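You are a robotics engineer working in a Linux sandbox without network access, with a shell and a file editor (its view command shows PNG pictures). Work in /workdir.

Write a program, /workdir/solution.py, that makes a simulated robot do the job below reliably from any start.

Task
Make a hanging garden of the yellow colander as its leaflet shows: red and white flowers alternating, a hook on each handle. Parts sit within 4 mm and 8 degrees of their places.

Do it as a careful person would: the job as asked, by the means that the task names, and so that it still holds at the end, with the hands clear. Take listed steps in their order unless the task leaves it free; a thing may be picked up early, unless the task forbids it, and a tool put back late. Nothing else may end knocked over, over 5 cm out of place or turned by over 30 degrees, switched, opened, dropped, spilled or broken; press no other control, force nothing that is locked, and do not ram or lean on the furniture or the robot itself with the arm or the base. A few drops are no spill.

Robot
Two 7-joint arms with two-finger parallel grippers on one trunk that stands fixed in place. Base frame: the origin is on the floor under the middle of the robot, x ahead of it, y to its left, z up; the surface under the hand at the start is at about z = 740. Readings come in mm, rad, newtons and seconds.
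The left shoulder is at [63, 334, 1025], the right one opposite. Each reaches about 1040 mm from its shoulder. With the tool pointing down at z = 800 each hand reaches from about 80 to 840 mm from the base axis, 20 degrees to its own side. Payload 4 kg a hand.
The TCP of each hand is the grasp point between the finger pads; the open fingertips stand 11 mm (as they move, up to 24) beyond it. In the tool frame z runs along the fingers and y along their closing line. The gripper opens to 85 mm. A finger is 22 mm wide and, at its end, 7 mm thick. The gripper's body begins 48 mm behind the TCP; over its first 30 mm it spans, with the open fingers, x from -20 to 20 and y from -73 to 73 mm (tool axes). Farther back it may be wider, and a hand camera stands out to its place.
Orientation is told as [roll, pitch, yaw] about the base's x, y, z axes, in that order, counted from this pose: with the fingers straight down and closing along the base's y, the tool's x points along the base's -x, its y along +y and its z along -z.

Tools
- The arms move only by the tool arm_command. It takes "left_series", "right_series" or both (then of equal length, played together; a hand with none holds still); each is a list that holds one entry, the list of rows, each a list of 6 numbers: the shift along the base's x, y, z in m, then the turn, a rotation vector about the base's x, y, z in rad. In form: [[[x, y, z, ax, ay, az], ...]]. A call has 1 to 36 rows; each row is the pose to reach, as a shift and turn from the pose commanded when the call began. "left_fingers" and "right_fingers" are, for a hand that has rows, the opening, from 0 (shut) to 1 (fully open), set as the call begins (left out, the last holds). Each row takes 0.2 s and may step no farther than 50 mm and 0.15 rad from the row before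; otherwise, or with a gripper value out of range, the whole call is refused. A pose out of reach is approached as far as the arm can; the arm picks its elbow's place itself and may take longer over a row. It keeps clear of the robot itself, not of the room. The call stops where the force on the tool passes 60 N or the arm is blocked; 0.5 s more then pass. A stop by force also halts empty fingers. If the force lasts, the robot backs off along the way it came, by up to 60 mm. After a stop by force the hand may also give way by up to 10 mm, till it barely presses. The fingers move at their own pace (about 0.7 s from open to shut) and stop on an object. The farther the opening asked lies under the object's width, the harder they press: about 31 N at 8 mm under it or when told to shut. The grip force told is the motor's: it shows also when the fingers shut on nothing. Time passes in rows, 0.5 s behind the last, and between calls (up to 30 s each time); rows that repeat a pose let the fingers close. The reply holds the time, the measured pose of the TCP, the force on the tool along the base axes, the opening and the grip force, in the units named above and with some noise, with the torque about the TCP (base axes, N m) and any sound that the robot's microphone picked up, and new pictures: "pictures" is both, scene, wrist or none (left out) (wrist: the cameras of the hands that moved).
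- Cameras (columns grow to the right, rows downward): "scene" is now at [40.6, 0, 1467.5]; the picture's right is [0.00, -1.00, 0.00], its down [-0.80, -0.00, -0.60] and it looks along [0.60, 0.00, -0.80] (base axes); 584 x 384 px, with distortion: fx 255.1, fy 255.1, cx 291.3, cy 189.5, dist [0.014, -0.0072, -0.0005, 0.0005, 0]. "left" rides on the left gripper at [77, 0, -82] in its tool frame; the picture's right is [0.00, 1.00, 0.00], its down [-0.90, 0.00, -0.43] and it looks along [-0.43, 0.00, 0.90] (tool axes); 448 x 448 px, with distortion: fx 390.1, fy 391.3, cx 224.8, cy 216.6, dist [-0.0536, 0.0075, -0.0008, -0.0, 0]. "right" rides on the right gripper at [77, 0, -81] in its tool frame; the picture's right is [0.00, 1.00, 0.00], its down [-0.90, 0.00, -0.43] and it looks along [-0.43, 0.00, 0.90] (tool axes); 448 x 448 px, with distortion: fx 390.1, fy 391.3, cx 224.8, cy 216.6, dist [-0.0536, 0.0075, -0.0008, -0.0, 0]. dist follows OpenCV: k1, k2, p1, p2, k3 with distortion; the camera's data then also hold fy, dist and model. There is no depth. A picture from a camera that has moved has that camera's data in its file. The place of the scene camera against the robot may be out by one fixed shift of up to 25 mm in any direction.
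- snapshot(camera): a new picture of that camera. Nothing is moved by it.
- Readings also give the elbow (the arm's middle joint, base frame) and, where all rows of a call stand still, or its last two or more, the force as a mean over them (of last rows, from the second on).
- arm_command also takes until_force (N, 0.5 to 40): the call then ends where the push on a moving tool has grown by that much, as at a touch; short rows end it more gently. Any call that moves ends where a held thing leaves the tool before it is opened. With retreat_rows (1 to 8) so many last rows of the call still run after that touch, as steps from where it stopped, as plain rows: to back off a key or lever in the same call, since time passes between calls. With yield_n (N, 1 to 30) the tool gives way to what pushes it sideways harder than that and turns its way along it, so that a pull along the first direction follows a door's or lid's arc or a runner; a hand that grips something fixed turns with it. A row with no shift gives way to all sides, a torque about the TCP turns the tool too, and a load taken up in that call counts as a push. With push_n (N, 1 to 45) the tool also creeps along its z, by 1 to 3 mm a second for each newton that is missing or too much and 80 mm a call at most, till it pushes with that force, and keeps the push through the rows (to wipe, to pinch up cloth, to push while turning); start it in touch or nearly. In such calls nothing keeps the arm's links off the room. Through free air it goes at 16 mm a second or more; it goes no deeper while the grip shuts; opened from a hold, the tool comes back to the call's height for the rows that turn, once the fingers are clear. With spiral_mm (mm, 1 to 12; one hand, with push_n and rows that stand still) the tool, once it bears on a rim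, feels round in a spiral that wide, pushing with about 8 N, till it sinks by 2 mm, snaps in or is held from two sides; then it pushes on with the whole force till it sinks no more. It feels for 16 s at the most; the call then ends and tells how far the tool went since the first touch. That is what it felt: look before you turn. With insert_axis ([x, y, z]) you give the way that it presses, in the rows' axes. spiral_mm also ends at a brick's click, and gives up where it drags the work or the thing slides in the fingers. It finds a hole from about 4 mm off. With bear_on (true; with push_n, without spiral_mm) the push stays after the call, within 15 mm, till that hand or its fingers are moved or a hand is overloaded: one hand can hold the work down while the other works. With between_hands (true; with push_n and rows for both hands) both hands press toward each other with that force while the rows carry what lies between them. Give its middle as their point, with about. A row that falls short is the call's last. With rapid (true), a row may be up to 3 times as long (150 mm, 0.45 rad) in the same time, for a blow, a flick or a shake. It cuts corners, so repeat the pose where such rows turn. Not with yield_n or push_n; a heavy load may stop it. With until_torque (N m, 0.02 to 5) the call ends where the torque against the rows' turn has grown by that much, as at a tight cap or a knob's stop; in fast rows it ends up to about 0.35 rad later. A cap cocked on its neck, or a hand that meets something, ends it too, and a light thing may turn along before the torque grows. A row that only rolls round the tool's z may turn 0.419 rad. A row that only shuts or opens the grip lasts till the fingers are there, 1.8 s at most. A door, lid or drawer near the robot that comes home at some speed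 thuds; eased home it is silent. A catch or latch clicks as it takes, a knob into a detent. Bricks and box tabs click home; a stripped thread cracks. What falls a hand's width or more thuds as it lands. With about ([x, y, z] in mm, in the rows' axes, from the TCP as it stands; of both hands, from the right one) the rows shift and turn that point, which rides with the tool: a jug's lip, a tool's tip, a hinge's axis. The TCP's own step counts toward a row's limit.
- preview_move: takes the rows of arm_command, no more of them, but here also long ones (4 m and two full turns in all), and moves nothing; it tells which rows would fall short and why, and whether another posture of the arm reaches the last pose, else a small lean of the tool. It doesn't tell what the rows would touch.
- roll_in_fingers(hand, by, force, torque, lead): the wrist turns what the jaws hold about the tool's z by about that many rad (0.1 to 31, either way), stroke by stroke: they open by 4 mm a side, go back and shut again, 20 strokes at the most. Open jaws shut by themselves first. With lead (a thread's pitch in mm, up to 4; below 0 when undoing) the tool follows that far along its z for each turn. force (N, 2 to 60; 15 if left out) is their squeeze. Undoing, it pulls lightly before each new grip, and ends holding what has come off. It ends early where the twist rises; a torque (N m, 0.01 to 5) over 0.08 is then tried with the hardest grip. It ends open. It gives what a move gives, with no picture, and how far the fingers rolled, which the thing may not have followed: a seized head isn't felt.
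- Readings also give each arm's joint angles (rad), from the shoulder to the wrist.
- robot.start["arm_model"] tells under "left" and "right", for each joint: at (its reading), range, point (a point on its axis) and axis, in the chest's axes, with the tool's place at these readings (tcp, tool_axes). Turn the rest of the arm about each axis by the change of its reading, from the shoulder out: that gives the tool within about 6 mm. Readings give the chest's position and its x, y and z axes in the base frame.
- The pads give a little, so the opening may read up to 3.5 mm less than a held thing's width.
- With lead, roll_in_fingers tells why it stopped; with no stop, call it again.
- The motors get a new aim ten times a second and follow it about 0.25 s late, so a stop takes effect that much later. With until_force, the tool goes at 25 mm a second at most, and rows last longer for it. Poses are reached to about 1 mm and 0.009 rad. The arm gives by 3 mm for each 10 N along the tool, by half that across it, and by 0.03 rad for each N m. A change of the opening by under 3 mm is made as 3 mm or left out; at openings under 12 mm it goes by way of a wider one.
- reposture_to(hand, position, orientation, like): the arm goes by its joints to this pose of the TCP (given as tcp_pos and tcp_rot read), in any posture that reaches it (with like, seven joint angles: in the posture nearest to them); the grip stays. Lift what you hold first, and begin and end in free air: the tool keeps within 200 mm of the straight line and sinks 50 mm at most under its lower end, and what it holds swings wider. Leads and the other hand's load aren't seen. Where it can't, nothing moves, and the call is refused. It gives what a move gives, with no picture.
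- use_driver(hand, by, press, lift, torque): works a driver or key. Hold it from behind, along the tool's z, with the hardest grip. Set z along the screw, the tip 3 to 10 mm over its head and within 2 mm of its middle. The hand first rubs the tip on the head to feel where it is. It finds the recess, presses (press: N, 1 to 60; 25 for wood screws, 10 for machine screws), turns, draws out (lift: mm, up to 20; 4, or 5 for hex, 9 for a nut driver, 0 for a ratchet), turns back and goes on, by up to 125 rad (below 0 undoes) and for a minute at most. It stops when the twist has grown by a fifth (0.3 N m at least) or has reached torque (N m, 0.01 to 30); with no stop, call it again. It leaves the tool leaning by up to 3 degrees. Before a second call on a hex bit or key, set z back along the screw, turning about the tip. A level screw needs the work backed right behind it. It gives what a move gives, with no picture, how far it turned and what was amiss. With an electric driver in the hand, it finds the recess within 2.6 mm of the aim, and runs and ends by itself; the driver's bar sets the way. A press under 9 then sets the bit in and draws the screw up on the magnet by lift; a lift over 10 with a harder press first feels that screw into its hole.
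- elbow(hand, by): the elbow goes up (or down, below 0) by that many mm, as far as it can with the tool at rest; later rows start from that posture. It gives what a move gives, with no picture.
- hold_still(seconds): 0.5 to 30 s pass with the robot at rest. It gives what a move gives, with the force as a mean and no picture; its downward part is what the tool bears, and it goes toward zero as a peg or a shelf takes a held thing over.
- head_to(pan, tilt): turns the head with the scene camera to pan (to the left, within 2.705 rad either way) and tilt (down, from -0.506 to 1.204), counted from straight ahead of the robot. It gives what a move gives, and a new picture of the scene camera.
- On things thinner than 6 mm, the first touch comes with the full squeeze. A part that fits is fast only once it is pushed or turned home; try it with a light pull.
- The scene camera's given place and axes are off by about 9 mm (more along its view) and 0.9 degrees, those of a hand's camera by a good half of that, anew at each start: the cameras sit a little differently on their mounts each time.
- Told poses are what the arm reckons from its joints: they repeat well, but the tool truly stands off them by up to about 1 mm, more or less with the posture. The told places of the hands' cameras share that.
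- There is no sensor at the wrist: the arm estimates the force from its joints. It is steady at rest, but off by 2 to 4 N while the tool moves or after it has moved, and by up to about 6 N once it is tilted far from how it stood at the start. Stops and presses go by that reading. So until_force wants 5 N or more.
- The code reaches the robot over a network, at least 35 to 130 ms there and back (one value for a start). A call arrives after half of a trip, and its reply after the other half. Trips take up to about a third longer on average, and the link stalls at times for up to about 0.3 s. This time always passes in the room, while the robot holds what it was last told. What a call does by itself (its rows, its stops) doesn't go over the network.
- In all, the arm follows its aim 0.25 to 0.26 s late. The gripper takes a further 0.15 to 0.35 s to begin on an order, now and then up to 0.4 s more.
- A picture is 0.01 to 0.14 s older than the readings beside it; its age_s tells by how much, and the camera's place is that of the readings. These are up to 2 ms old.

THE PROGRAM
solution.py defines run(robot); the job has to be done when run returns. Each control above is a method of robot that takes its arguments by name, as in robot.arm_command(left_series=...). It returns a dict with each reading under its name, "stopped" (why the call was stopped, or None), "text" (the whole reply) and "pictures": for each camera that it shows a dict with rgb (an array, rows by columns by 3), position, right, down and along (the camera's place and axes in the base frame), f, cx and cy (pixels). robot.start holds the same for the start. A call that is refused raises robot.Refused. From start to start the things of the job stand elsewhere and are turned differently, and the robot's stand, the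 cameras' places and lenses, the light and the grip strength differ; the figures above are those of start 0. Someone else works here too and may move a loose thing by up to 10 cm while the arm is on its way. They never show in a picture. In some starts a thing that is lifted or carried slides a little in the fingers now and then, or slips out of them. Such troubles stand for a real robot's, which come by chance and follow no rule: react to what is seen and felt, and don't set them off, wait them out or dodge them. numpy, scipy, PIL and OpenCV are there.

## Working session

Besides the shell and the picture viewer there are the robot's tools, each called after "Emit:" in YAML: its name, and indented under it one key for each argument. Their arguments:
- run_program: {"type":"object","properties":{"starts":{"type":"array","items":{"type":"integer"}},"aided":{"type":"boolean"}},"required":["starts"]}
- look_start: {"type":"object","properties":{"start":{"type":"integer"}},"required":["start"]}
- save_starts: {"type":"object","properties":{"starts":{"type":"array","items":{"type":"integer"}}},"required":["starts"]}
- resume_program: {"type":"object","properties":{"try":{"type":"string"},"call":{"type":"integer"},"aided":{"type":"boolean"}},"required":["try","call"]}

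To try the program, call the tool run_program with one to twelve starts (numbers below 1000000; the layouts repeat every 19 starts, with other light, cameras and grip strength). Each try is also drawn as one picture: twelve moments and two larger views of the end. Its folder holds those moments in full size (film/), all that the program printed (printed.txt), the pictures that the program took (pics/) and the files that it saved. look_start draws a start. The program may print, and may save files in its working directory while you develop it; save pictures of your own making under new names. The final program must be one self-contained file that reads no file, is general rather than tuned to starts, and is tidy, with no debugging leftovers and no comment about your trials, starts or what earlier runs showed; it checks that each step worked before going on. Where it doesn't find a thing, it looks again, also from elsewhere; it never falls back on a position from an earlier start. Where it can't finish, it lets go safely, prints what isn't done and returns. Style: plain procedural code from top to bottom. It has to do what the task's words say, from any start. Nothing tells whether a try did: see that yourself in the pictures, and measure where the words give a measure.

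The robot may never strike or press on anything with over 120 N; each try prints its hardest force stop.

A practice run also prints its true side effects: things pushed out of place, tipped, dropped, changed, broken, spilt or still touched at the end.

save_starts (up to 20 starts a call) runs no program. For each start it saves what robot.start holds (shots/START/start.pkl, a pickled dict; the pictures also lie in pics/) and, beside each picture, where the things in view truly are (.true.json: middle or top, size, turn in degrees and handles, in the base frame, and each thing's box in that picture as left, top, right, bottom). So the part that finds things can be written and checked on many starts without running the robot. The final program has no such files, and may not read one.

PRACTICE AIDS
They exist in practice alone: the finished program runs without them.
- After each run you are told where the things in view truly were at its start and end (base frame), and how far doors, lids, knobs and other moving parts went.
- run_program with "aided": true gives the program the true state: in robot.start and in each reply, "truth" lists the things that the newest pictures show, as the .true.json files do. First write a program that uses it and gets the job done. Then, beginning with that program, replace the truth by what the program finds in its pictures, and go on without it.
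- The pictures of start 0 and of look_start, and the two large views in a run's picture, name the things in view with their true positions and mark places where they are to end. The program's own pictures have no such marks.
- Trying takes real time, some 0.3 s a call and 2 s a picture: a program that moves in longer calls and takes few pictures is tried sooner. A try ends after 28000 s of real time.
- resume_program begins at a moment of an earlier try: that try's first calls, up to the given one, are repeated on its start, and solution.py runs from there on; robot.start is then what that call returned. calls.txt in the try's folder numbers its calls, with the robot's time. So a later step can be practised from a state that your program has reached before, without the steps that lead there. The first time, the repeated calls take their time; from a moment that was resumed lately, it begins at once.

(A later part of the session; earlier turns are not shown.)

```bash
cd /workdir; cat dev/e_plan.py
```

```text
# ---------------------------------------------------------------- what stands where

# Views that cover the table, each as hand, x, y, heading and lean.
SURVEY = [("right", 440, -580, -1.5, 0.85), ("right", 780, -560, -0.9, 0.85), ("right", 780, -340, 0, 0.55),
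          ("right", 760, -70, 0, 0.5), ("right", 430, -70, 0, 0.44), ("right", 430, -330, 0, 0.44),
          ("left", 470, 150, 0, 0.44), ("left", 780, 170, 0, 0.5), ("left", 780, 470, 0, 0.55), ("left", 470, 480, 0, 0.44)]
CORNERS = [("right", 640, -250, 0.7, 0.44), ("right", 300, -200, 1.2, 0.3), ("left", 640, 300, -0.7, 0.44),
           ("left", 300, 200, -1.2, 0.3)]


def column(at, radius, height, lid=True):
    count = max(8, int(radius * 0.8))
    return at + np.vstack([ring(radius, z, count=count) for z in np.linspace(0, height, int(height / 13) + 2)]
                          + [ring(min(radius / 2, 26), height, count=12)] * lid)


def surface(thing):
    if PARTS[thing.kind].fallen:
        return thing.at + PARTS[thing.kind].fallen.body @ turn(thing.yaw).T
    if thing.kind == "block":
        return standing(np.vstack([rectangle(65, 18, 24)[:, ::2], rectangle(45, 3, 57)[:, ::2]]).reshape(-1, 3),
                        np.array([(*thing.at[:2], thing.yaw)]), thing.at[2])[0]
    if thing.kind in ("disc", "stopper"):
        return np.vstack([column(thing.at, PARTS[thing.kind].radius, 10),
                          column(thing.at, PARTS[thing.kind].jaws[0] / 2, PARTS[thing.kind].height)])
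    return column(thing.at, PARTS[thing.kind].radius, PARTS[thing.kind].height)


def seat_of(kind, hole=None):
    return job.at + (0 if hole is None else turn(job.yaw + job.skew) @ HOLES[hole]) + PARTS[kind].seat * UP


def colander_surface():
    wall = [ring(radius, z, count=70) for radius, z in ((72, 51), (89, 69), (102, 89), (111, 108), (117, 130))]
    handles = np.vstack([handle_edges()[:, ::5].reshape(-1, 3) * (1, 1, share) for share in (0.3, 0.55, 0.8, 1.03)])
    return job.at + np.vstack(wall + [column(0, 121, 131, False), handles @ turn(job.yaw).T])


def obstacles(without=None, hole=-1):
    """Points on all that is known to stand about, but for one loose thing or what is planted in one hole."""
    planted = [column(seat_of(kind, k), PARTS[kind].radius, PARTS[kind].height)
               for kind, k in job.done if k != hole and kind not in ("pad", "disc")]
    return np.vstack([job.leaflet, colander_surface()] + planted
                     + [surface(thing) for thing in job.loose if thing is not without])


def note_things(cam, missing=None):
    """Enter the upright things of a picture, and fallen ones of a missing part, as loose things. Returns them."""
    found = [thing for kind in NEEDED for thing in find_things(kind, cam, rig.table) if apart(thing.at, job.at) > 95]
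    found += [thing for kind, shape in PARTS.items() if shape.fallen and shape.part == missing
              for thing in find_things(kind, cam, rig.table)
              if apart(thing.at, job.at) > 95 and all(apart(thing.at, other.at) > 36 for other in found)]
    for thing in sorted(found, key=lambda thing: thing.score - PARTS[thing.kind].least):
        job.loose = [old for old in job.loose if apart(old.at, thing.at) > 36 + 40 * (old.kind == thing.kind in ("disc", "block"))]
        job.loose.append(thing)
    return [thing for thing in found if any(thing is other for other in job.loose)]


def loose(part):
    return [thing for thing in job.loose if PARTS[thing.kind].part == part]


def forget(thing):
    job.loose = [other for other in job.loose if other is not thing]


def silhouettes(cam, clouds):
    """The part of a picture that the open fingers and some known things take up."""
    known = np.zeros(cam.bright.shape, np.uint8)
    known[260:, :95] = known[260:, 353:] = 1
    for points in clouds:
        cv2.fillConvexPoly(known, cv2.convexHull(project(cam, points).astype(np.int32)), 1)
    return cv2.dilate(known, np.ones((17, 17))) > 0


def find_clutter(cams):
    """Points that some picture shows as coloured but unknown, and that none shows as bare table."""
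    cells = lattice(np.arange(250, 1000, 14), np.arange(-800, 800, 14), rig.table + np.array([30, 60, 90, 120]))
    coloured_in, bare_in = np.zeros((2, len(cells)))
    for cam in cams:
        tinted = np.abs(cam.tint).max(2) > 0.2
        unknown = ~silhouettes(cam, [job.leaflet, colander_surface()] + [surface(thing) for thing in job.loose])
        pixels = project(cam, cells)
        coloured_in += sample(unknown & ndimage.binary_opening(tinted, iterations=2), pixels)
        bare_in += sample(unknown & ~ndimage.binary_dilation(tinted, iterations=3), pixels)
    return cells[(coloured_in > 0.5) & (bare_in < 0.5)]


def find_wall(cams):
    """Where the table ends at the lighter wall on the right."""
    across, steps = np.arange(-440, -960, -3), 0
    for cam in cams:
        pixels = project(cam, lattice(np.arange(300, 800, 10), across, [rig.table])).reshape(-1, len(across), 2)
        shade, inside = np.log(sample(cam.bright, pixels) + 1), (np.abs(pixels - 224) < 220).all(2)
        steps += (np.clip(shade[:, 6:] - shade[:, :-6], -0.4, 0.4) * (inside[:, 6:] & inside[:, :-6])).mean(0)
    return across[steps.argmax() + 3] if steps.max() > 0.3 else rig.wall


def survey(hand, x, y, heading, lean, missing=None):
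    take_turn(hand)
    if rig.reading[hand + "_opening"] < 60:
        set_fingers(hand, 85)
    cam = view(hand, np.array([x, y, rig.table]), 520, heading - outward(hand, (x, y)), lean)
    note_things(cam, missing)
    return cam


def look_for(part, near):
    """Look round a point and then over the table, till as many of a part are known as are still needed."""
    hand = min(SHOULDER, key=lambda hand: apart(SHOULDER[hand], near) - 150 * (hand in rig.out))
    x, y = np.clip(near[:2], (380, rig.wall + 150), (780, 500))
    for stop in [(hand, x, y, outward(hand, (x, y)), LOOK_DOWN)] + sorted(SURVEY + CORNERS, key=lambda stop: apart(stop[1:], near)):
        if len(loose(part)) + sum(kind == part for kind, _ in job.done) < NEEDED[part]:
            survey(*stop, missing=part)
            log('  looked', stop, [(t.kind, t.at[:2], t.score) for t in loose(part)])  #DEV


def take_stock():
    for across in (0.7 * job.at[1], 200.0, -100.0):
        target = np.array([880.0, across, rig.table + 110])
        job.leaflet = find_leaflet(view("left", target, 560, -outward("left", target), 0.9))
        if job.leaflet is not None:
            break
    else:
        raise RuntimeError("the leaflet was not found")
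    cams = [survey(*stop) for stop in SURVEY]
    job.clutter, rig.wall = find_clutter(cams), find_wall(cams)
    log('stock', rig.wall, [(t.kind, t.at[:2].round()) for t in job.loose], len(job.clutter))  #DEV


# ---------------------------------------------------------------- choosing how to hold the hand

AROUND = np.arange(0, 2 * np.pi, np.pi / 18)


def fingertip(opening):
    """How far the fingertips stand beyond the TCP."""
    return np.sqrt(57 ** 2 - (opening / 2 - 5) ** 2) - 31.9


def hand_boxes(opening):
    """The hand as boxes in the tool's frame: from and to along x, half the width, from and to along z."""
    tip, half = fingertip(opening), opening / 2
    return np.array([(-11, 11, half + 7, tip - 6, tip), (-11, 11, half + 13, tip - 42, tip - 6),
                     (-16, 16, half + 32, tip - 75, tip - 42), (-20, 20, 73, -100, -48), (-54, 66, 38, -160, -82),
                     (66, 100, 20, -120, -83), (40, 80, 50, -162, -128), (-50, 50, 50, -370, -160)], np.float32)


def gap_to_hand(points, opening):
    """The least room between the hand and some points in the tool's frame."""
    (x, y, z), boxes = points.astype(np.float32).T, hand_boxes(opening).T[..., None]
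    return np.sqrt((np.maximum(np.maximum(boxes[0] - x, x - boxes[1]), 0) ** 2 + np.maximum(abs(y) - boxes[2], 0) ** 2
                    + np.maximum(np.maximum(boxes[3] - z, z - boxes[4]), 0) ** 2).min(initial=1e6))


def clearance(points, hand, pos, heading, lean, opening):
    """The least room between the hand and the table or some points, at a pose and on the way up from it."""
    boxes, axes = hand_boxes(opening)[2:], tool_axes(heading, lean)
    room = 6 + pos[2] - rig.table + ((boxes[:, :2] * axes[2, 0]).min(1) + (boxes[:, 3:] * axes[2, 2]).min(1)).min()
    for lift in (0, 60, 120, 180):
        place = within_reach(hand, pos + lift * UP, heading, lean)
        if lift == 0 or apart(place, pos) > 1:
            room = min(room, gap_to_hand((points - place) @ axes, opening))
    return room


def best_attitude(hand, pose_at, attitudes, points, opening, lift):
    """Of some (heading, lean) pairs, the one with most room and fewest twists and failures: (merit, position, heading, lean)."""
    best = (-np.inf, None, None, None)
    middle = pose_at(*attitudes[0])
    points, clutter = (cloud[np.linalg.norm((cloud - middle)[:, :2], axis=1) < 260] for cloud in (points, job.clutter))
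    for heading, lean in sorted(attitudes, key=lambda pair: abs(wrap(pair[0] - outward(hand, middle)))):
        pos, spin = pose_at(heading, lean), abs(wrap(heading - outward(hand, middle)))
        corners = pos + np.array([(100, 0, -83), (0, 75, -48), (0, -75, -48), (0, 0, 25)]) @ tool_axes(heading, lean).T
        if (26 - 2 * spin > best[0] and spin < 2.7 and corners[:, 1].min() > rig.wall + 22
                and all(reaches(hand, pos + up * UP, heading, lean) for up in (0, lift))):
            room = clearance(points, hand, pos, heading, lean, opening)
            failures = sum(other == hand and apart(place, pos) < 45 and abs(wrap(h - heading)) < 0.45 and abs(t - lean) < 0.18
                           for other, place, h, t in job.failures)
            merit = (min(room, 18) + min(room, 6) * 4 - 24 - 2 * spin - 5 * failures
                     + min(clearance(clutter, hand, pos, heading, lean, opening), 20) * 0.4)
            best = max(best, (merit, pos, heading, lean), key=lambda choice: choice[0])
    return best


def grip_point(shape, foot, heading, lean):
    """Where the TCP goes to hold an upright thing whose foot is at a point."""
    beyond = (shape.grip - shape.low - 11 * np.sin(lean)) / np.cos(lean)
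    return foot + shape.grip * UP + tool_axes(heading, lean)[:, 2] * (beyond - fingertip(shape.jaws[0]))


def plan_transfer(thing, seat=None, hole=-1):
    """The hand and attitude to take an upright thing with, and the heading to bring it to its seat with."""
    shape, plans = PARTS[thing.kind], []
    here, there = obstacles(thing), obstacles(thing, hole)
    for hand in sorted(SHOULDER, key=lambda hand: apart(SHOULDER[hand], thing.at) - 150 * (hand in rig.out)):
        for lean in (0.3, 0.15, 0.45, 0.0, 0.6, 0.72, 0.85):
            take = put = best_attitude(hand, lambda h, t: grip_point(shape, thing.at, h, t), [(h, lean) for h in AROUND],
                                       there if thing.at[2] > rig.table + 20 else here, shape.jaws[1], 90)
            if take[1] is not None and seat is not None:
                headings = take[2] - thing.yaw + job.yaw + AROUND[::6] if thing.kind == "disc" else AROUND
                put = best_attitude(hand, lambda h, t: grip_point(shape, seat, h, t), [(h, lean) for h in headings],
                                    there, shape.jaws[0] + 12, 90)
            if put[1] is not None:
                plans.append(SimpleNamespace(merit=take[0] + put[0] - 8 * abs(lean - 0.25), take_merit=take[0], hand=hand,
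                                             heading=take[2], lean=lean, put_heading=put[2], put_lean=lean))
                if plans[-1].merit > 47:
                    break
        if plans and max(plan.merit for plan in plans) > 35:
            break
    return max(plans, key=lambda plan: plan.merit, default=None)


def plan_righting(thing):
    """The hand and attitude to take a fallen thing with, and the lean that rights it, or only keeps it as it lies."""
    shape, points, plans = PARTS[thing.kind], obstacles(thing), []
    for hand, side, lean in [(hand, side, lean) for hand in SHOULDER for side in (1, -1) for lean in np.arange(-0.45, 0.96, 0.1)]:
        headings = AROUND[::3] if shape.fallen.tilt > 3 else [thing.yaw + np.pi * (side < 0)]
        take = best_attitude(hand, lambda h, t: grip_point(shape, thing.at, h, t), [(h, lean) for h in headings],
                             points, shape.jaws[1], 90)
        righted = lean + side * (1.45 if shape.fallen.tilt > 3 else min(shape.fallen.tilt, 1.7))
        if take[1] is not None:
            fits = -0.5 < righted < 1.5
            plans.append(SimpleNamespace(merit=take[0] - 6 * abs(lean - 0.1) - (6 * abs(righted - 0.5) if fits else 20),
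                                         take_merit=take[0], hand=hand, heading=take[2], lean=lean,
                                         put_lean=righted if fits else lean))
    return max(plans, key=lambda plan: plan.merit, default=None)


def plan_take(thing, seat=None, hole=-1):
    return plan_righting(thing) if PARTS[thing.kind].fallen else plan_transfer(thing, seat, hole)


def free_spot(hand, radius, height, lean):
    """A bare place for a load, and how to hold the hand there with the TCP at a height: (position, heading)."""
    spots, points = lattice(np.arange(360, 700, 30), np.arange(max(rig.wall + 150, -500), 480, 30), [rig.table]), obstacles()
    room = cKDTree(np.vstack([points, job.clutter])[:, :2]).query(spots[:, :2])[0] - radius
    room[np.linalg.norm(spots - job.at, axis=1) < 130] = -200
    merits = (np.minimum(room, 80) - 0.04 * np.linalg.norm((spots - tool_frame(hand)[0])[:, :2], axis=1)
              - 0.3 * np.maximum(np.linalg.norm((spots - SHOULDER[hand])[:, :2], axis=1) - 620, 0))
    best = (-np.inf, None, None)
    for k in np.argsort(-merits)[:40:2]:
        if best[0] < merits[k] + 40 and room[k] > 8:
            merit, pos, heading, _ = best_attitude(hand, lambda h, t: spots[k] + height * UP, [(h, lean) for h in AROUND], points, 75, 90)
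            best = max(best, (merits[k] + 2 * merit, pos, heading), key=lambda choice: choice[0])
    return best[1:]


def cross(hand, pos, heading, lean, radius=0.0, hang=0.0):
    """Travel to above a point, just clear of all on the way. A load has a radius and hangs below the TCP."""
    take_turn(hand)
    way = np.linspace(tool_frame(hand)[0][:2], pos[:2], 30)
    points = obstacles()
    near = points[cKDTree(way).query(points[:, :2])[0] < max(95, radius + 50), 2]
    return travel(hand, pos, heading, lean, near.max(initial=rig.table + 130) + 35 + max(hang, 35))
```

```bash
cd /workdir; cat dev/f_job.py dev/z_run.py dev/rec.py
```

```text
# ---------------------------------------------------------------- following the colander

def garden_edges():
    """What is seen of the garden from above, in the frame of the disc."""
    kinds = [kind for kind, _ in job.done]
    curves = [RIM[:4]]
    for hole in range(6):
        filling = [kind for kind, k in job.done if k == hole]
        rims = PARTS["pot"].outline + PARTS["pot"].seat * UP if filling else ring(24.5, 130.5)[None]
        curves.append(rims[:1 if len(filling) > 1 else 2] + HOLES[hole])
    top = [kind for kind in ("disc", "cup", "stopper") if kind in kinds][-1]
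    curves.append(PARTS[top].outline[top == "disc":][:2] + PARTS[top].seat * UP)
    return np.vstack(curves)


def follow_colander(cam, trust=0.5):
    """Update the colander's pose from a picture. Returns how far it was off, or None if it is not seen."""
    if ("disc", None) in job.done:
        curves, yaw = garden_edges(), job.yaw + job.skew
        shifts = lattice(np.arange(-112, 113, 4), np.arange(-112, 113, 4), [0])
        scores = agreement(cam, standing(curves[:, ::2], shifts + (*job.at[:2], yaw), rig.table), 2.5)
        start = shifts[np.argmax(scores * (1 + 0.3 * (np.abs(shifts).max(1) < 6)))] + (*job.at[:2], yaw)
        place, score = fit_edges([cam], lambda p: standing(curves, p, rig.table), start, [1.5, 1.5, 0.02], 1.5)
        turned, trust = place[2] - yaw, trust * min(1.0, (score / 0.4) ** 2)
        log('  garden', place[:2] - job.at[:2], np.degrees(turned), score)  #DEV
        if score < (0.12 if apart(place, job.at) < 6 else 0.2):
            return None
    else:
        fit = fit_drain_holes([cam], rig.mount[cam.hand], np.array([*job.at, 0, 0, job.yaw]))
        log('  drain', fit and (fit[0] - job.at, np.degrees(wrap(fit[1] - job.yaw, np.pi / 3))))  #DEV
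        if fit is None:
            return None
        place, turned, trust = fit[0], wrap(fit[1] - job.yaw, np.pi / 3), 1.6 * trust
    off = apart(place, job.at)
    share = 1.0 if off > 6 else trust
    job.at, job.yaw = job.at + share * np.append(place[:2] - job.at[:2], 0), job.yaw + share * turned
    return off


def refind_colander(hand):
    """Look for the colander from higher up, with an empty hand. Returns the picture."""
    for spin in (0.0, 0.8, -0.8, 1.6, -1.6):
        cam = view(hand, job.at + 100 * UP, 400, spin)
        off = follow_colander(cam)
        if off is not None and off < 6:
            return cam
    raise RuntimeError("the colander was lost from sight")


# ---------------------------------------------------------------- taking a part and setting it down

SOFT = ("pad", "red", "white")


def nearest(things, point, limit):
    return min((thing for thing in things if apart(thing.at, point) < limit),
               key=lambda thing: apart(thing.at, point), default=None)


def pick(thing, plan):
    """Grip a loose thing and lift it. Returns it as a load, with its pose in the tool's frame, or None."""
    shape, hand, attitude = PARTS[thing.kind], plan.hand, (plan.heading, plan.lean)
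    sight = (plan.heading, max(plan.lean, 0.15)) if shape.fallen else attitude
    width, opened, shut = shape.jaws
    take_turn(hand)
    set_fingers(hand, opened)
    high = grip_point(shape, thing.at, *attitude) + (190 if thing.kind == "disc" else 135 - shape.low) * UP
    if cross(hand, high, *sight) or move(hand, within_reach(hand, high, *sight), *sight):
        return None
    if thing.at[2] < rig.table + 5:
        forget(thing)
        found = note_things(snapshot(hand), shape.part if shape.fallen else None)
        seen = nearest([other for other in found if other.kind == thing.kind], thing.at, 10)
        log('  seen', seen and (seen.at - thing.at, seen.score))  #DEV
        if seen is None or (shape.fallen and shape.fallen.tilt < 3 and abs(wrap(seen.yaw - thing.yaw)) > 0.15):
            return None
        thing = seen
        if clearance(obstacles(thing), hand, grip_point(shape, thing.at, *attitude), *attitude, opened) < 4 < plan.take_merit - 8:
            return None
    if move(hand, grip_point(shape, thing.at, *sight) + (shape.height - shape.low + 14) * UP, *sight, until_force=10):
        return None
    freedoms = ([shift((1.2, 0, 0)), shift((0, 1.2, 0))] + [shift(1.5 * UP)] * int(thing.at[2] > rig.table + 5)
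                + [twist(0.03 * UP)] * (shape.period > 0))
    place, axes, score = fit_pose(snapshot(hand), shape.outline, thing.at, turn(thing.yaw), thing.at, freedoms, 1.0)
    log('  close', place - thing.at, score, true(shape.part, place))  #DEV
    forget(thing)
    if score < 0.6 * shape.least:
        return None
    goal = grip_point(shape, place, *attitude)
    move(hand, goal + (shape.height - shape.low + 6) * UP, *attitude)
    move(hand, goal, *attitude, step=10, until_force=8)
    if tool_frame(hand)[0][2] > goal[2] + 3:
        log('  STOPPED EARLY', tool_frame(hand)[0] - goal, rig.reading["stopped"])  #DEV
        return None
    held = set_fingers(hand, shut)
    log('  grip', held, rig.reading[hand + "_gripper_force"], tool_frame(hand)[0] - goal)  #DEV
    if not (shut - 3 if shape.part in SOFT else width - 7) < held < width + 6:
        set_fingers(hand, opened)
        return None
    pos, tool = tool_frame(hand)
    job.load = SimpleNamespace(kind=thing.kind, hand=hand, foot=(place - pos) @ tool * (1, 0, 1), axes=tool.T @ axes,
                               width=held, colour=shape.part in SOFT and between_fingers(shape.part, snapshot(hand)))
    move(hand, pos + 50 * UP, step=15, settle=0)
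    return job.load


def between_fingers(part, cam):
    """How many pixels between the fingers have the colour of a soft part."""
    return (coloured(cam, "pad") if part == "pad" else leafy(cam))[200:, 160:290].sum()


def still_held(cam):
    """Whether the load is still in the fingers: a hard one keeps them apart, a soft one has to be seen."""
    load, part = job.load, PARTS[job.load.kind].part
    log('  held', between_fingers(part, cam), load.colour, true(part, tool_frame(load.hand)[0] + tool_frame(load.hand)[1] @ load.foot))  #DEV
    if between_fingers(part, cam) < load.colour / 4 if part in SOFT else rig.reading[load.hand + "_opening"] < load.width - 4:
        log('  LOST', load.kind, rig.reading[load.hand + "_opening"])  #DEV
        job.load = None
    return job.load is not None


def let_go():
    """Open the fingers round the load, and lift the hand clear of it."""
    hand, shape = job.load.hand, PARTS[job.load.kind]
    job.load = None
    set_fingers(hand, shape.jaws[0] + (22 if shape.part in ("red", "white") else 12))
    rise(hand, tool_frame(hand)[0][2] + 80, step=20)


def lay_down(lean):
    """Put the load on a bare place of the table, with the hand at a lean. Returns that place."""
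    load = job.load
    shape, hand = PARTS[load.kind], load.hand
    body = shape.fallen.body if shape.fallen else np.zeros((1, 3))
    height = -((load.foot + body @ load.axes.T) @ tool_axes(0, lean).T)[:, 2].min()
    for _ in range(4):
        goal, heading = free_spot(hand, shape.radius, height, lean)
        log('  lay down', goal, heading, lean)  #DEV
        if goal is None:
            break
        cross(hand, goal, heading, lean, shape.radius, 100)
        if not still_held(snapshot(hand)):
            return goal
        if not move(hand, goal + 60 * UP, heading, lean, until_force=15):
            move(hand, goal + 15 * UP, heading, lean, step=15)
            move(hand, goal - (1.5 if shape.part in SOFT else 6) * UP, heading, lean, step=6, until_force=7)
        log('  laid', tool_frame(hand)[0] - goal, rig.reading["stopped"])  #DEV
        if tool_frame(hand)[0][2] < goal[2] + 15:
            let_go()
            return goal
        job.failures.append((hand, goal, heading, lean))
    raise RuntimeError("there is no room to put the %s down" % shape.part)


def measure_disc(cam):
    """Correct how the disc is turned in the fingers, by its holes."""
    pos, tool = tool_frame(job.load.hand)
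    foot = pos + tool @ job.load.foot
    _, axes, score = fit_pose(cam, PARTS["disc"].outline, foot, tool @ job.load.axes, foot,
                              [shift(vector) for vector in np.eye(3)] + [twist(0.035 * UP)], 1.5)
    log('  disc in hand', _ - foot, np.degrees(wrap(bearing(axes[:, 0]) - bearing(tool @ job.load.axes[:, 0]))), score)  #DEV
    if score > 0.12:
        job.load.axes = tool.T @ axes


def set_in(heading, hole):
    """Carry the load to its seat, lower it till it bears and let go. False if it did not get there."""
    load = job.load
    shape, hand, sure = PARTS[load.kind], load.hand, False
    lean = np.arctan2(load.axes[0, 2], -load.axes[2, 2])
    entry = {"pad": 40, "cup": 72, "pot": 51, "red": 60, "white": 60}.get(load.kind, 20) * UP

    def aim():
        turned = heading + (load.kind == "disc") * wrap(job.yaw - bearing(tool_axes(heading, lean) @ load.axes[:, 0]), np.pi / 3)
        return seat_of(load.kind, hole) - tool_axes(turned, lean) @ load.foot, turned, lean

    for _ in range(6):
        stopped = cross(hand, *aim(), shape.radius, -(tool_axes(0, lean) @ load.foot)[2])
        cam = snapshot(hand)
        if not still_held(cam):
            return False
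        off = None if stopped else follow_colander(cam)
        if off is None and not stopped and not sure:
            refind_colander(OTHER[hand])
            sure = True
        elif not stopped and (off is None or off < 6):
            move_exactly(hand, aim()[0] + entry, *aim()[1:], step=20)
            cam = snapshot(hand)
            if not still_held(cam):
                return False
            if load.kind == "disc":
                measure_disc(cam)
            if (follow_colander(cam, 0.0) or 0) < 6:
                move_exactly(hand, aim()[0] + entry, *aim()[1:], settle=0)
                move(hand, aim()[0] - 1.5 * UP, *aim()[1:], step=8, until_force=8)
                log('  down', tool_frame(hand)[0] - aim()[0], rig.reading["stopped"], rig.reading[hand + "_contact_force"])  #DEV
                if tool_frame(hand)[0][2] < aim()[0][2] + (4 if load.kind == "stopper" else 11):
                    let_go()
                    return True
                rise(hand, aim()[0][2] + 90, step=12)
                break
    look_for(load.kind, lay_down(lean))
    return False


def at_seat(kind, hole, cam):
    """The thing that a picture shows at a seat, or None, with how many times the allowed error it is off."""
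    shape, flower = PARTS[kind], kind in ("red", "white")
    seat = seat_of(kind, hole)
    rough = nearest(find_things(kind, cam, seat[2]), seat, 25)
    if flower and not rough:
        return None
    freedoms = [shift((1.5, 0, 0)), shift((0, 1.5, 0))] + [shift(2 * UP)] * (shape.seat < 91 or kind == "disc") + [twist(0.03 * UP)] * (shape.period > 0)
    place, axes, score = fit_pose(cam, shape.outline, rough.at if rough else seat, turn(rough.yaw if rough else job.yaw), seat, freedoms, 1.2)
    skew = wrap(bearing(axes[:, 0]) - job.yaw, np.pi / 3) * (kind == "disc")
    error = max(apart(place, seat) / (7 if flower else 4 if kind == "stopper" else 3), abs(place[2] - seat[2]) / 5, abs(skew) / 0.025)
    log('  seated', place - seat, np.degrees(skew), score, error, true(kind, seat))  #DEV
    if score < (0.85 if rough else 1.05) * shape.least:
        return None
    return SimpleNamespace(kind=kind, at=place, yaw=bearing(axes[:, 0]), score=score, error=error, skew=skew)


def view_seat(kind, hole, hand, spin=0.0):
    take_turn(hand)
    set_fingers(hand, 85)
    cam = view(hand, (seat_of(kind, hole) + job.at) / 2 + 60 * UP, 290, spin)
    follow_colander(cam)
    return cam


def check_seat(kind, hole, cam):
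    """Look at a seat in a picture, and from above if that does not show the part well seated."""
    thing = at_seat(kind, hole, cam)
    for spin in (0.9, -0.4):
        if thing is None or thing.error > 1:
            thing = at_seat(kind, hole, view_seat(kind, hole, cam.hand, spin))
    return thing


def clear_the_way(thing, seat, hole):
    """Set aside the loose part that most hinders taking a thing. False if that does not help."""
    def gain(other):
        everything = job.loose
        forget(other)
        plan = plan_take(thing, seat, hole)
        job.loose = everything
        return plan.take_merit if plan else -np.inf

    near = [(gain(other), other) for other in job.loose if 0 < apart(other.at, thing.at) < 190 and PARTS[other.kind].radius < 50]
    merit, blocker = max(near, key=lambda pair: pair[0], default=(0, None))
    plan = merit > 14 and plan_take(blocker)
    log('ASIDE', blocker, merit, plan)  #DEV
    if plan and pick(blocker, plan):
        look_for(PARTS[blocker.kind].part, lay_down(plan.put_lean))
    return bool(plan)


def put_in(part, hole=None, cam=None):
    """Bring one part to its seat, of which there may be a picture. A fallen one is stood up first, and one that sits badly is taken again."""
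    near, corrections = job.at, 0
    for _ in range(14):
        seated = cam and check_seat(part, hole, cam)
        if seated and seated.error <= min(1 + 0.3 * corrections, 2):
            job.done.append((part, hole))
            job.skew += seated.skew
            return
        if not seated:
            look_for(part, near)
        seat, corrections = seat_of(part, hole), corrections + bool(seated)
        plans = [(plan_take(thing, seat, hole), thing) for thing in ([seated] if seated else loose(part))]
        plan, thing = max((pair for pair in plans if pair[0]), default=(None, None),
                          key=lambda pair: pair[0].merit + 10 * (pair[0].hand in rig.out))
        if plan is None:
            raise RuntimeError("no %s was found within reach" % part)
        log(thing.kind, hole, thing.at[:2], plan.hand, np.degrees([plan.heading, getattr(plan, 'put_heading', 0)]).round(), plan.lean, plan.put_lean, plan.take_merit, plan.merit, rig.reading["time_s"])  #DEV
        near, cam = thing.at, None
        if not seated and plan.take_merit < 10 and clear_the_way(thing, seat, hole):
            continue
        if not pick(thing, plan):
            job.failures.append((plan.hand, thing.at, plan.heading, plan.lean))
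            cam = seated and view_seat(part, hole, plan.hand)
        elif PARTS[thing.kind].fallen:
            near = lay_down(plan.put_lean)
        elif set_in(plan.put_heading, hole):
            cam = snapshot(plan.hand)
            if part != "disc":
                follow_colander(cam)
        else:
            job.failures.append((plan.hand, seat, plan.put_heading, plan.lean))
            cam = view_seat(part, hole, plan.hand)
    raise RuntimeError("the %s could not be put in" % part)


# ---------------------------------------------------------------- the job

def inspect():
    """Look the garden over, and put right what is no longer in its place."""
    cam = refind_colander("right")
    for kind, hole in [step for step in job.done if step[0] in ("red", "white", "stopper")]:
        thing = check_seat(kind, hole, cam)
        if thing is None or thing.error > 2:
            job.done.remove((kind, hole))
            put_in(kind, hole, view_seat(kind, hole, "right"))
    for side in (0, 1):
        if not hook_hangs(side):
            job.hung.remove(side)
            hang_hook(side)


def build_garden():
    measure_colander()
    take_stock()
    holes = sorted(range(6), key=lambda hole: -apart(seat_of("pot", hole), SHOULDER["right"]))
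    for kind in ("pad", "disc", "cup"):
        put_in(kind)
    for hole in holes:
        put_in("pot", hole)
    for hole in holes:
        put_in(("red", "white")[hole % 2], hole)
    put_in("stopper")
    for side in (0, 1):
        hang_hook(side)
    inspect()


def run(robot):
    rig.robot, rig.reading, rig.out = robot, robot.start, {"left", "right"}
    rig.table, rig.wall = 740.0, -520.0
    rig.ranges = {hand: np.array(robot.start["arm_model"][hand]["range"]) for hand in SHOULDER}
    rig.mount = {hand: np.zeros(6) for hand in SHOULDER}
    rig.grey = {hand: np.zeros(2) for hand in SHOULDER}
    job.loose, job.done, job.hung, job.failures = [], [], [], []
    job.skew, job.load, job.block = 0.0, None, None
    try:
        build_garden()
    except (RuntimeError, robot.Refused) as trouble:
        print("Stopped:", trouble)
        if job.load:
            with suppress(RuntimeError, robot.Refused):
                lay_down(np.clip(tool_pose(job.load.hand)[2], 0.0, 0.9))
    park("left")
    park("right")
    placed = [kind for kind, _ in job.done] + ["hook"] * len(job.hung)
    missing = ["%d %s" % (count - placed.count(kind), kind) for kind, count in dict(NEEDED, block=0, hook=2).items()
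               if placed.count(kind) < count]
    print("Not in place: " + ", ".join(missing) if missing else "The hanging garden is finished.")


# ---- development recorder
import pickle as _pk, traceback as _tb, copy as _cp
_LOG=[]
def _fmt(v):
    if isinstance(v,(float,np.floating)): return '%.2f'%v
    if isinstance(v,np.ndarray): return '['+' '.join('%.1f'%x for x in v.ravel())+']'
    if isinstance(v,(list,tuple)): return '('+', '.join(_fmt(x) for x in v)+')'
    if isinstance(v,SimpleNamespace): return _fmt([(k,x) for k,x in vars(v).items()])
    return str(v)
def log(*a): _LOG.append('%d '%(len(REC.log)-1)+' '.join(_fmt(x) for x in a))
_NAMES={'pad':'drain pad','disc':'cork','cup':'watering cup','pot':'little clay pot','stopper':'stopper','red':'red fl','white':'white fl','hook':'steel hook','colander':'colander'}
def true(kind,foot,fresh=False):
    T=[r['truth'] for n,k,r in REC.log if r.get('truth')]
    if not T: return ''
    T=[t for t in T[-1] if _NAMES[kind] in t['name']]
    if not T: return 'T none'
    t=min(T,key=lambda t:np.linalg.norm(np.array(t['centre'])-foot-[0,0,t['size'][2]/2]))
    return 'T%s yaw %.0f tilt %d'%(_fmt(np.array([*t['centre'][:2],t['foot_top_z'][0]])-foot),t['yaw'],t['tilt'])
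class _Rec:
    def __init__(s,robot):
        s._r=robot; s.start=robot.start; s.Refused=robot.Refused; s.log=[('start',{},robot.start)]; s.states={}
    def __getattr__(s,n):
        f=getattr(s._r,n)
        def g(**k):
            r=f(**k); s.log.append((n,k,r))
            if r.get('stopped') and not k.get('until_force'): log('STOP',n,r['stopped'])
            if n=='snapshot': s.states[len(s.log)-1]=_cp.deepcopy(({a:b for a,b in vars(job).items() if a not in('leaflet','clutter')},{a:b for a,b in vars(rig).items() if a not in ('robot','reading')}))
            return r
        return g
_run=run
def run(robot):
    global REC
    REC=_Rec(robot)
    try: _run(REC)
    except Exception: print(_tb.format_exc()[-700:])
    finally:
        _pk.dump(REC.log,open('log.pkl','wb')); open('log.txt','w').write('\n'.join(_LOG)+'\n')
        _pk.dump((REC.states,vars(job)),open('states.pkl','wb'))
```

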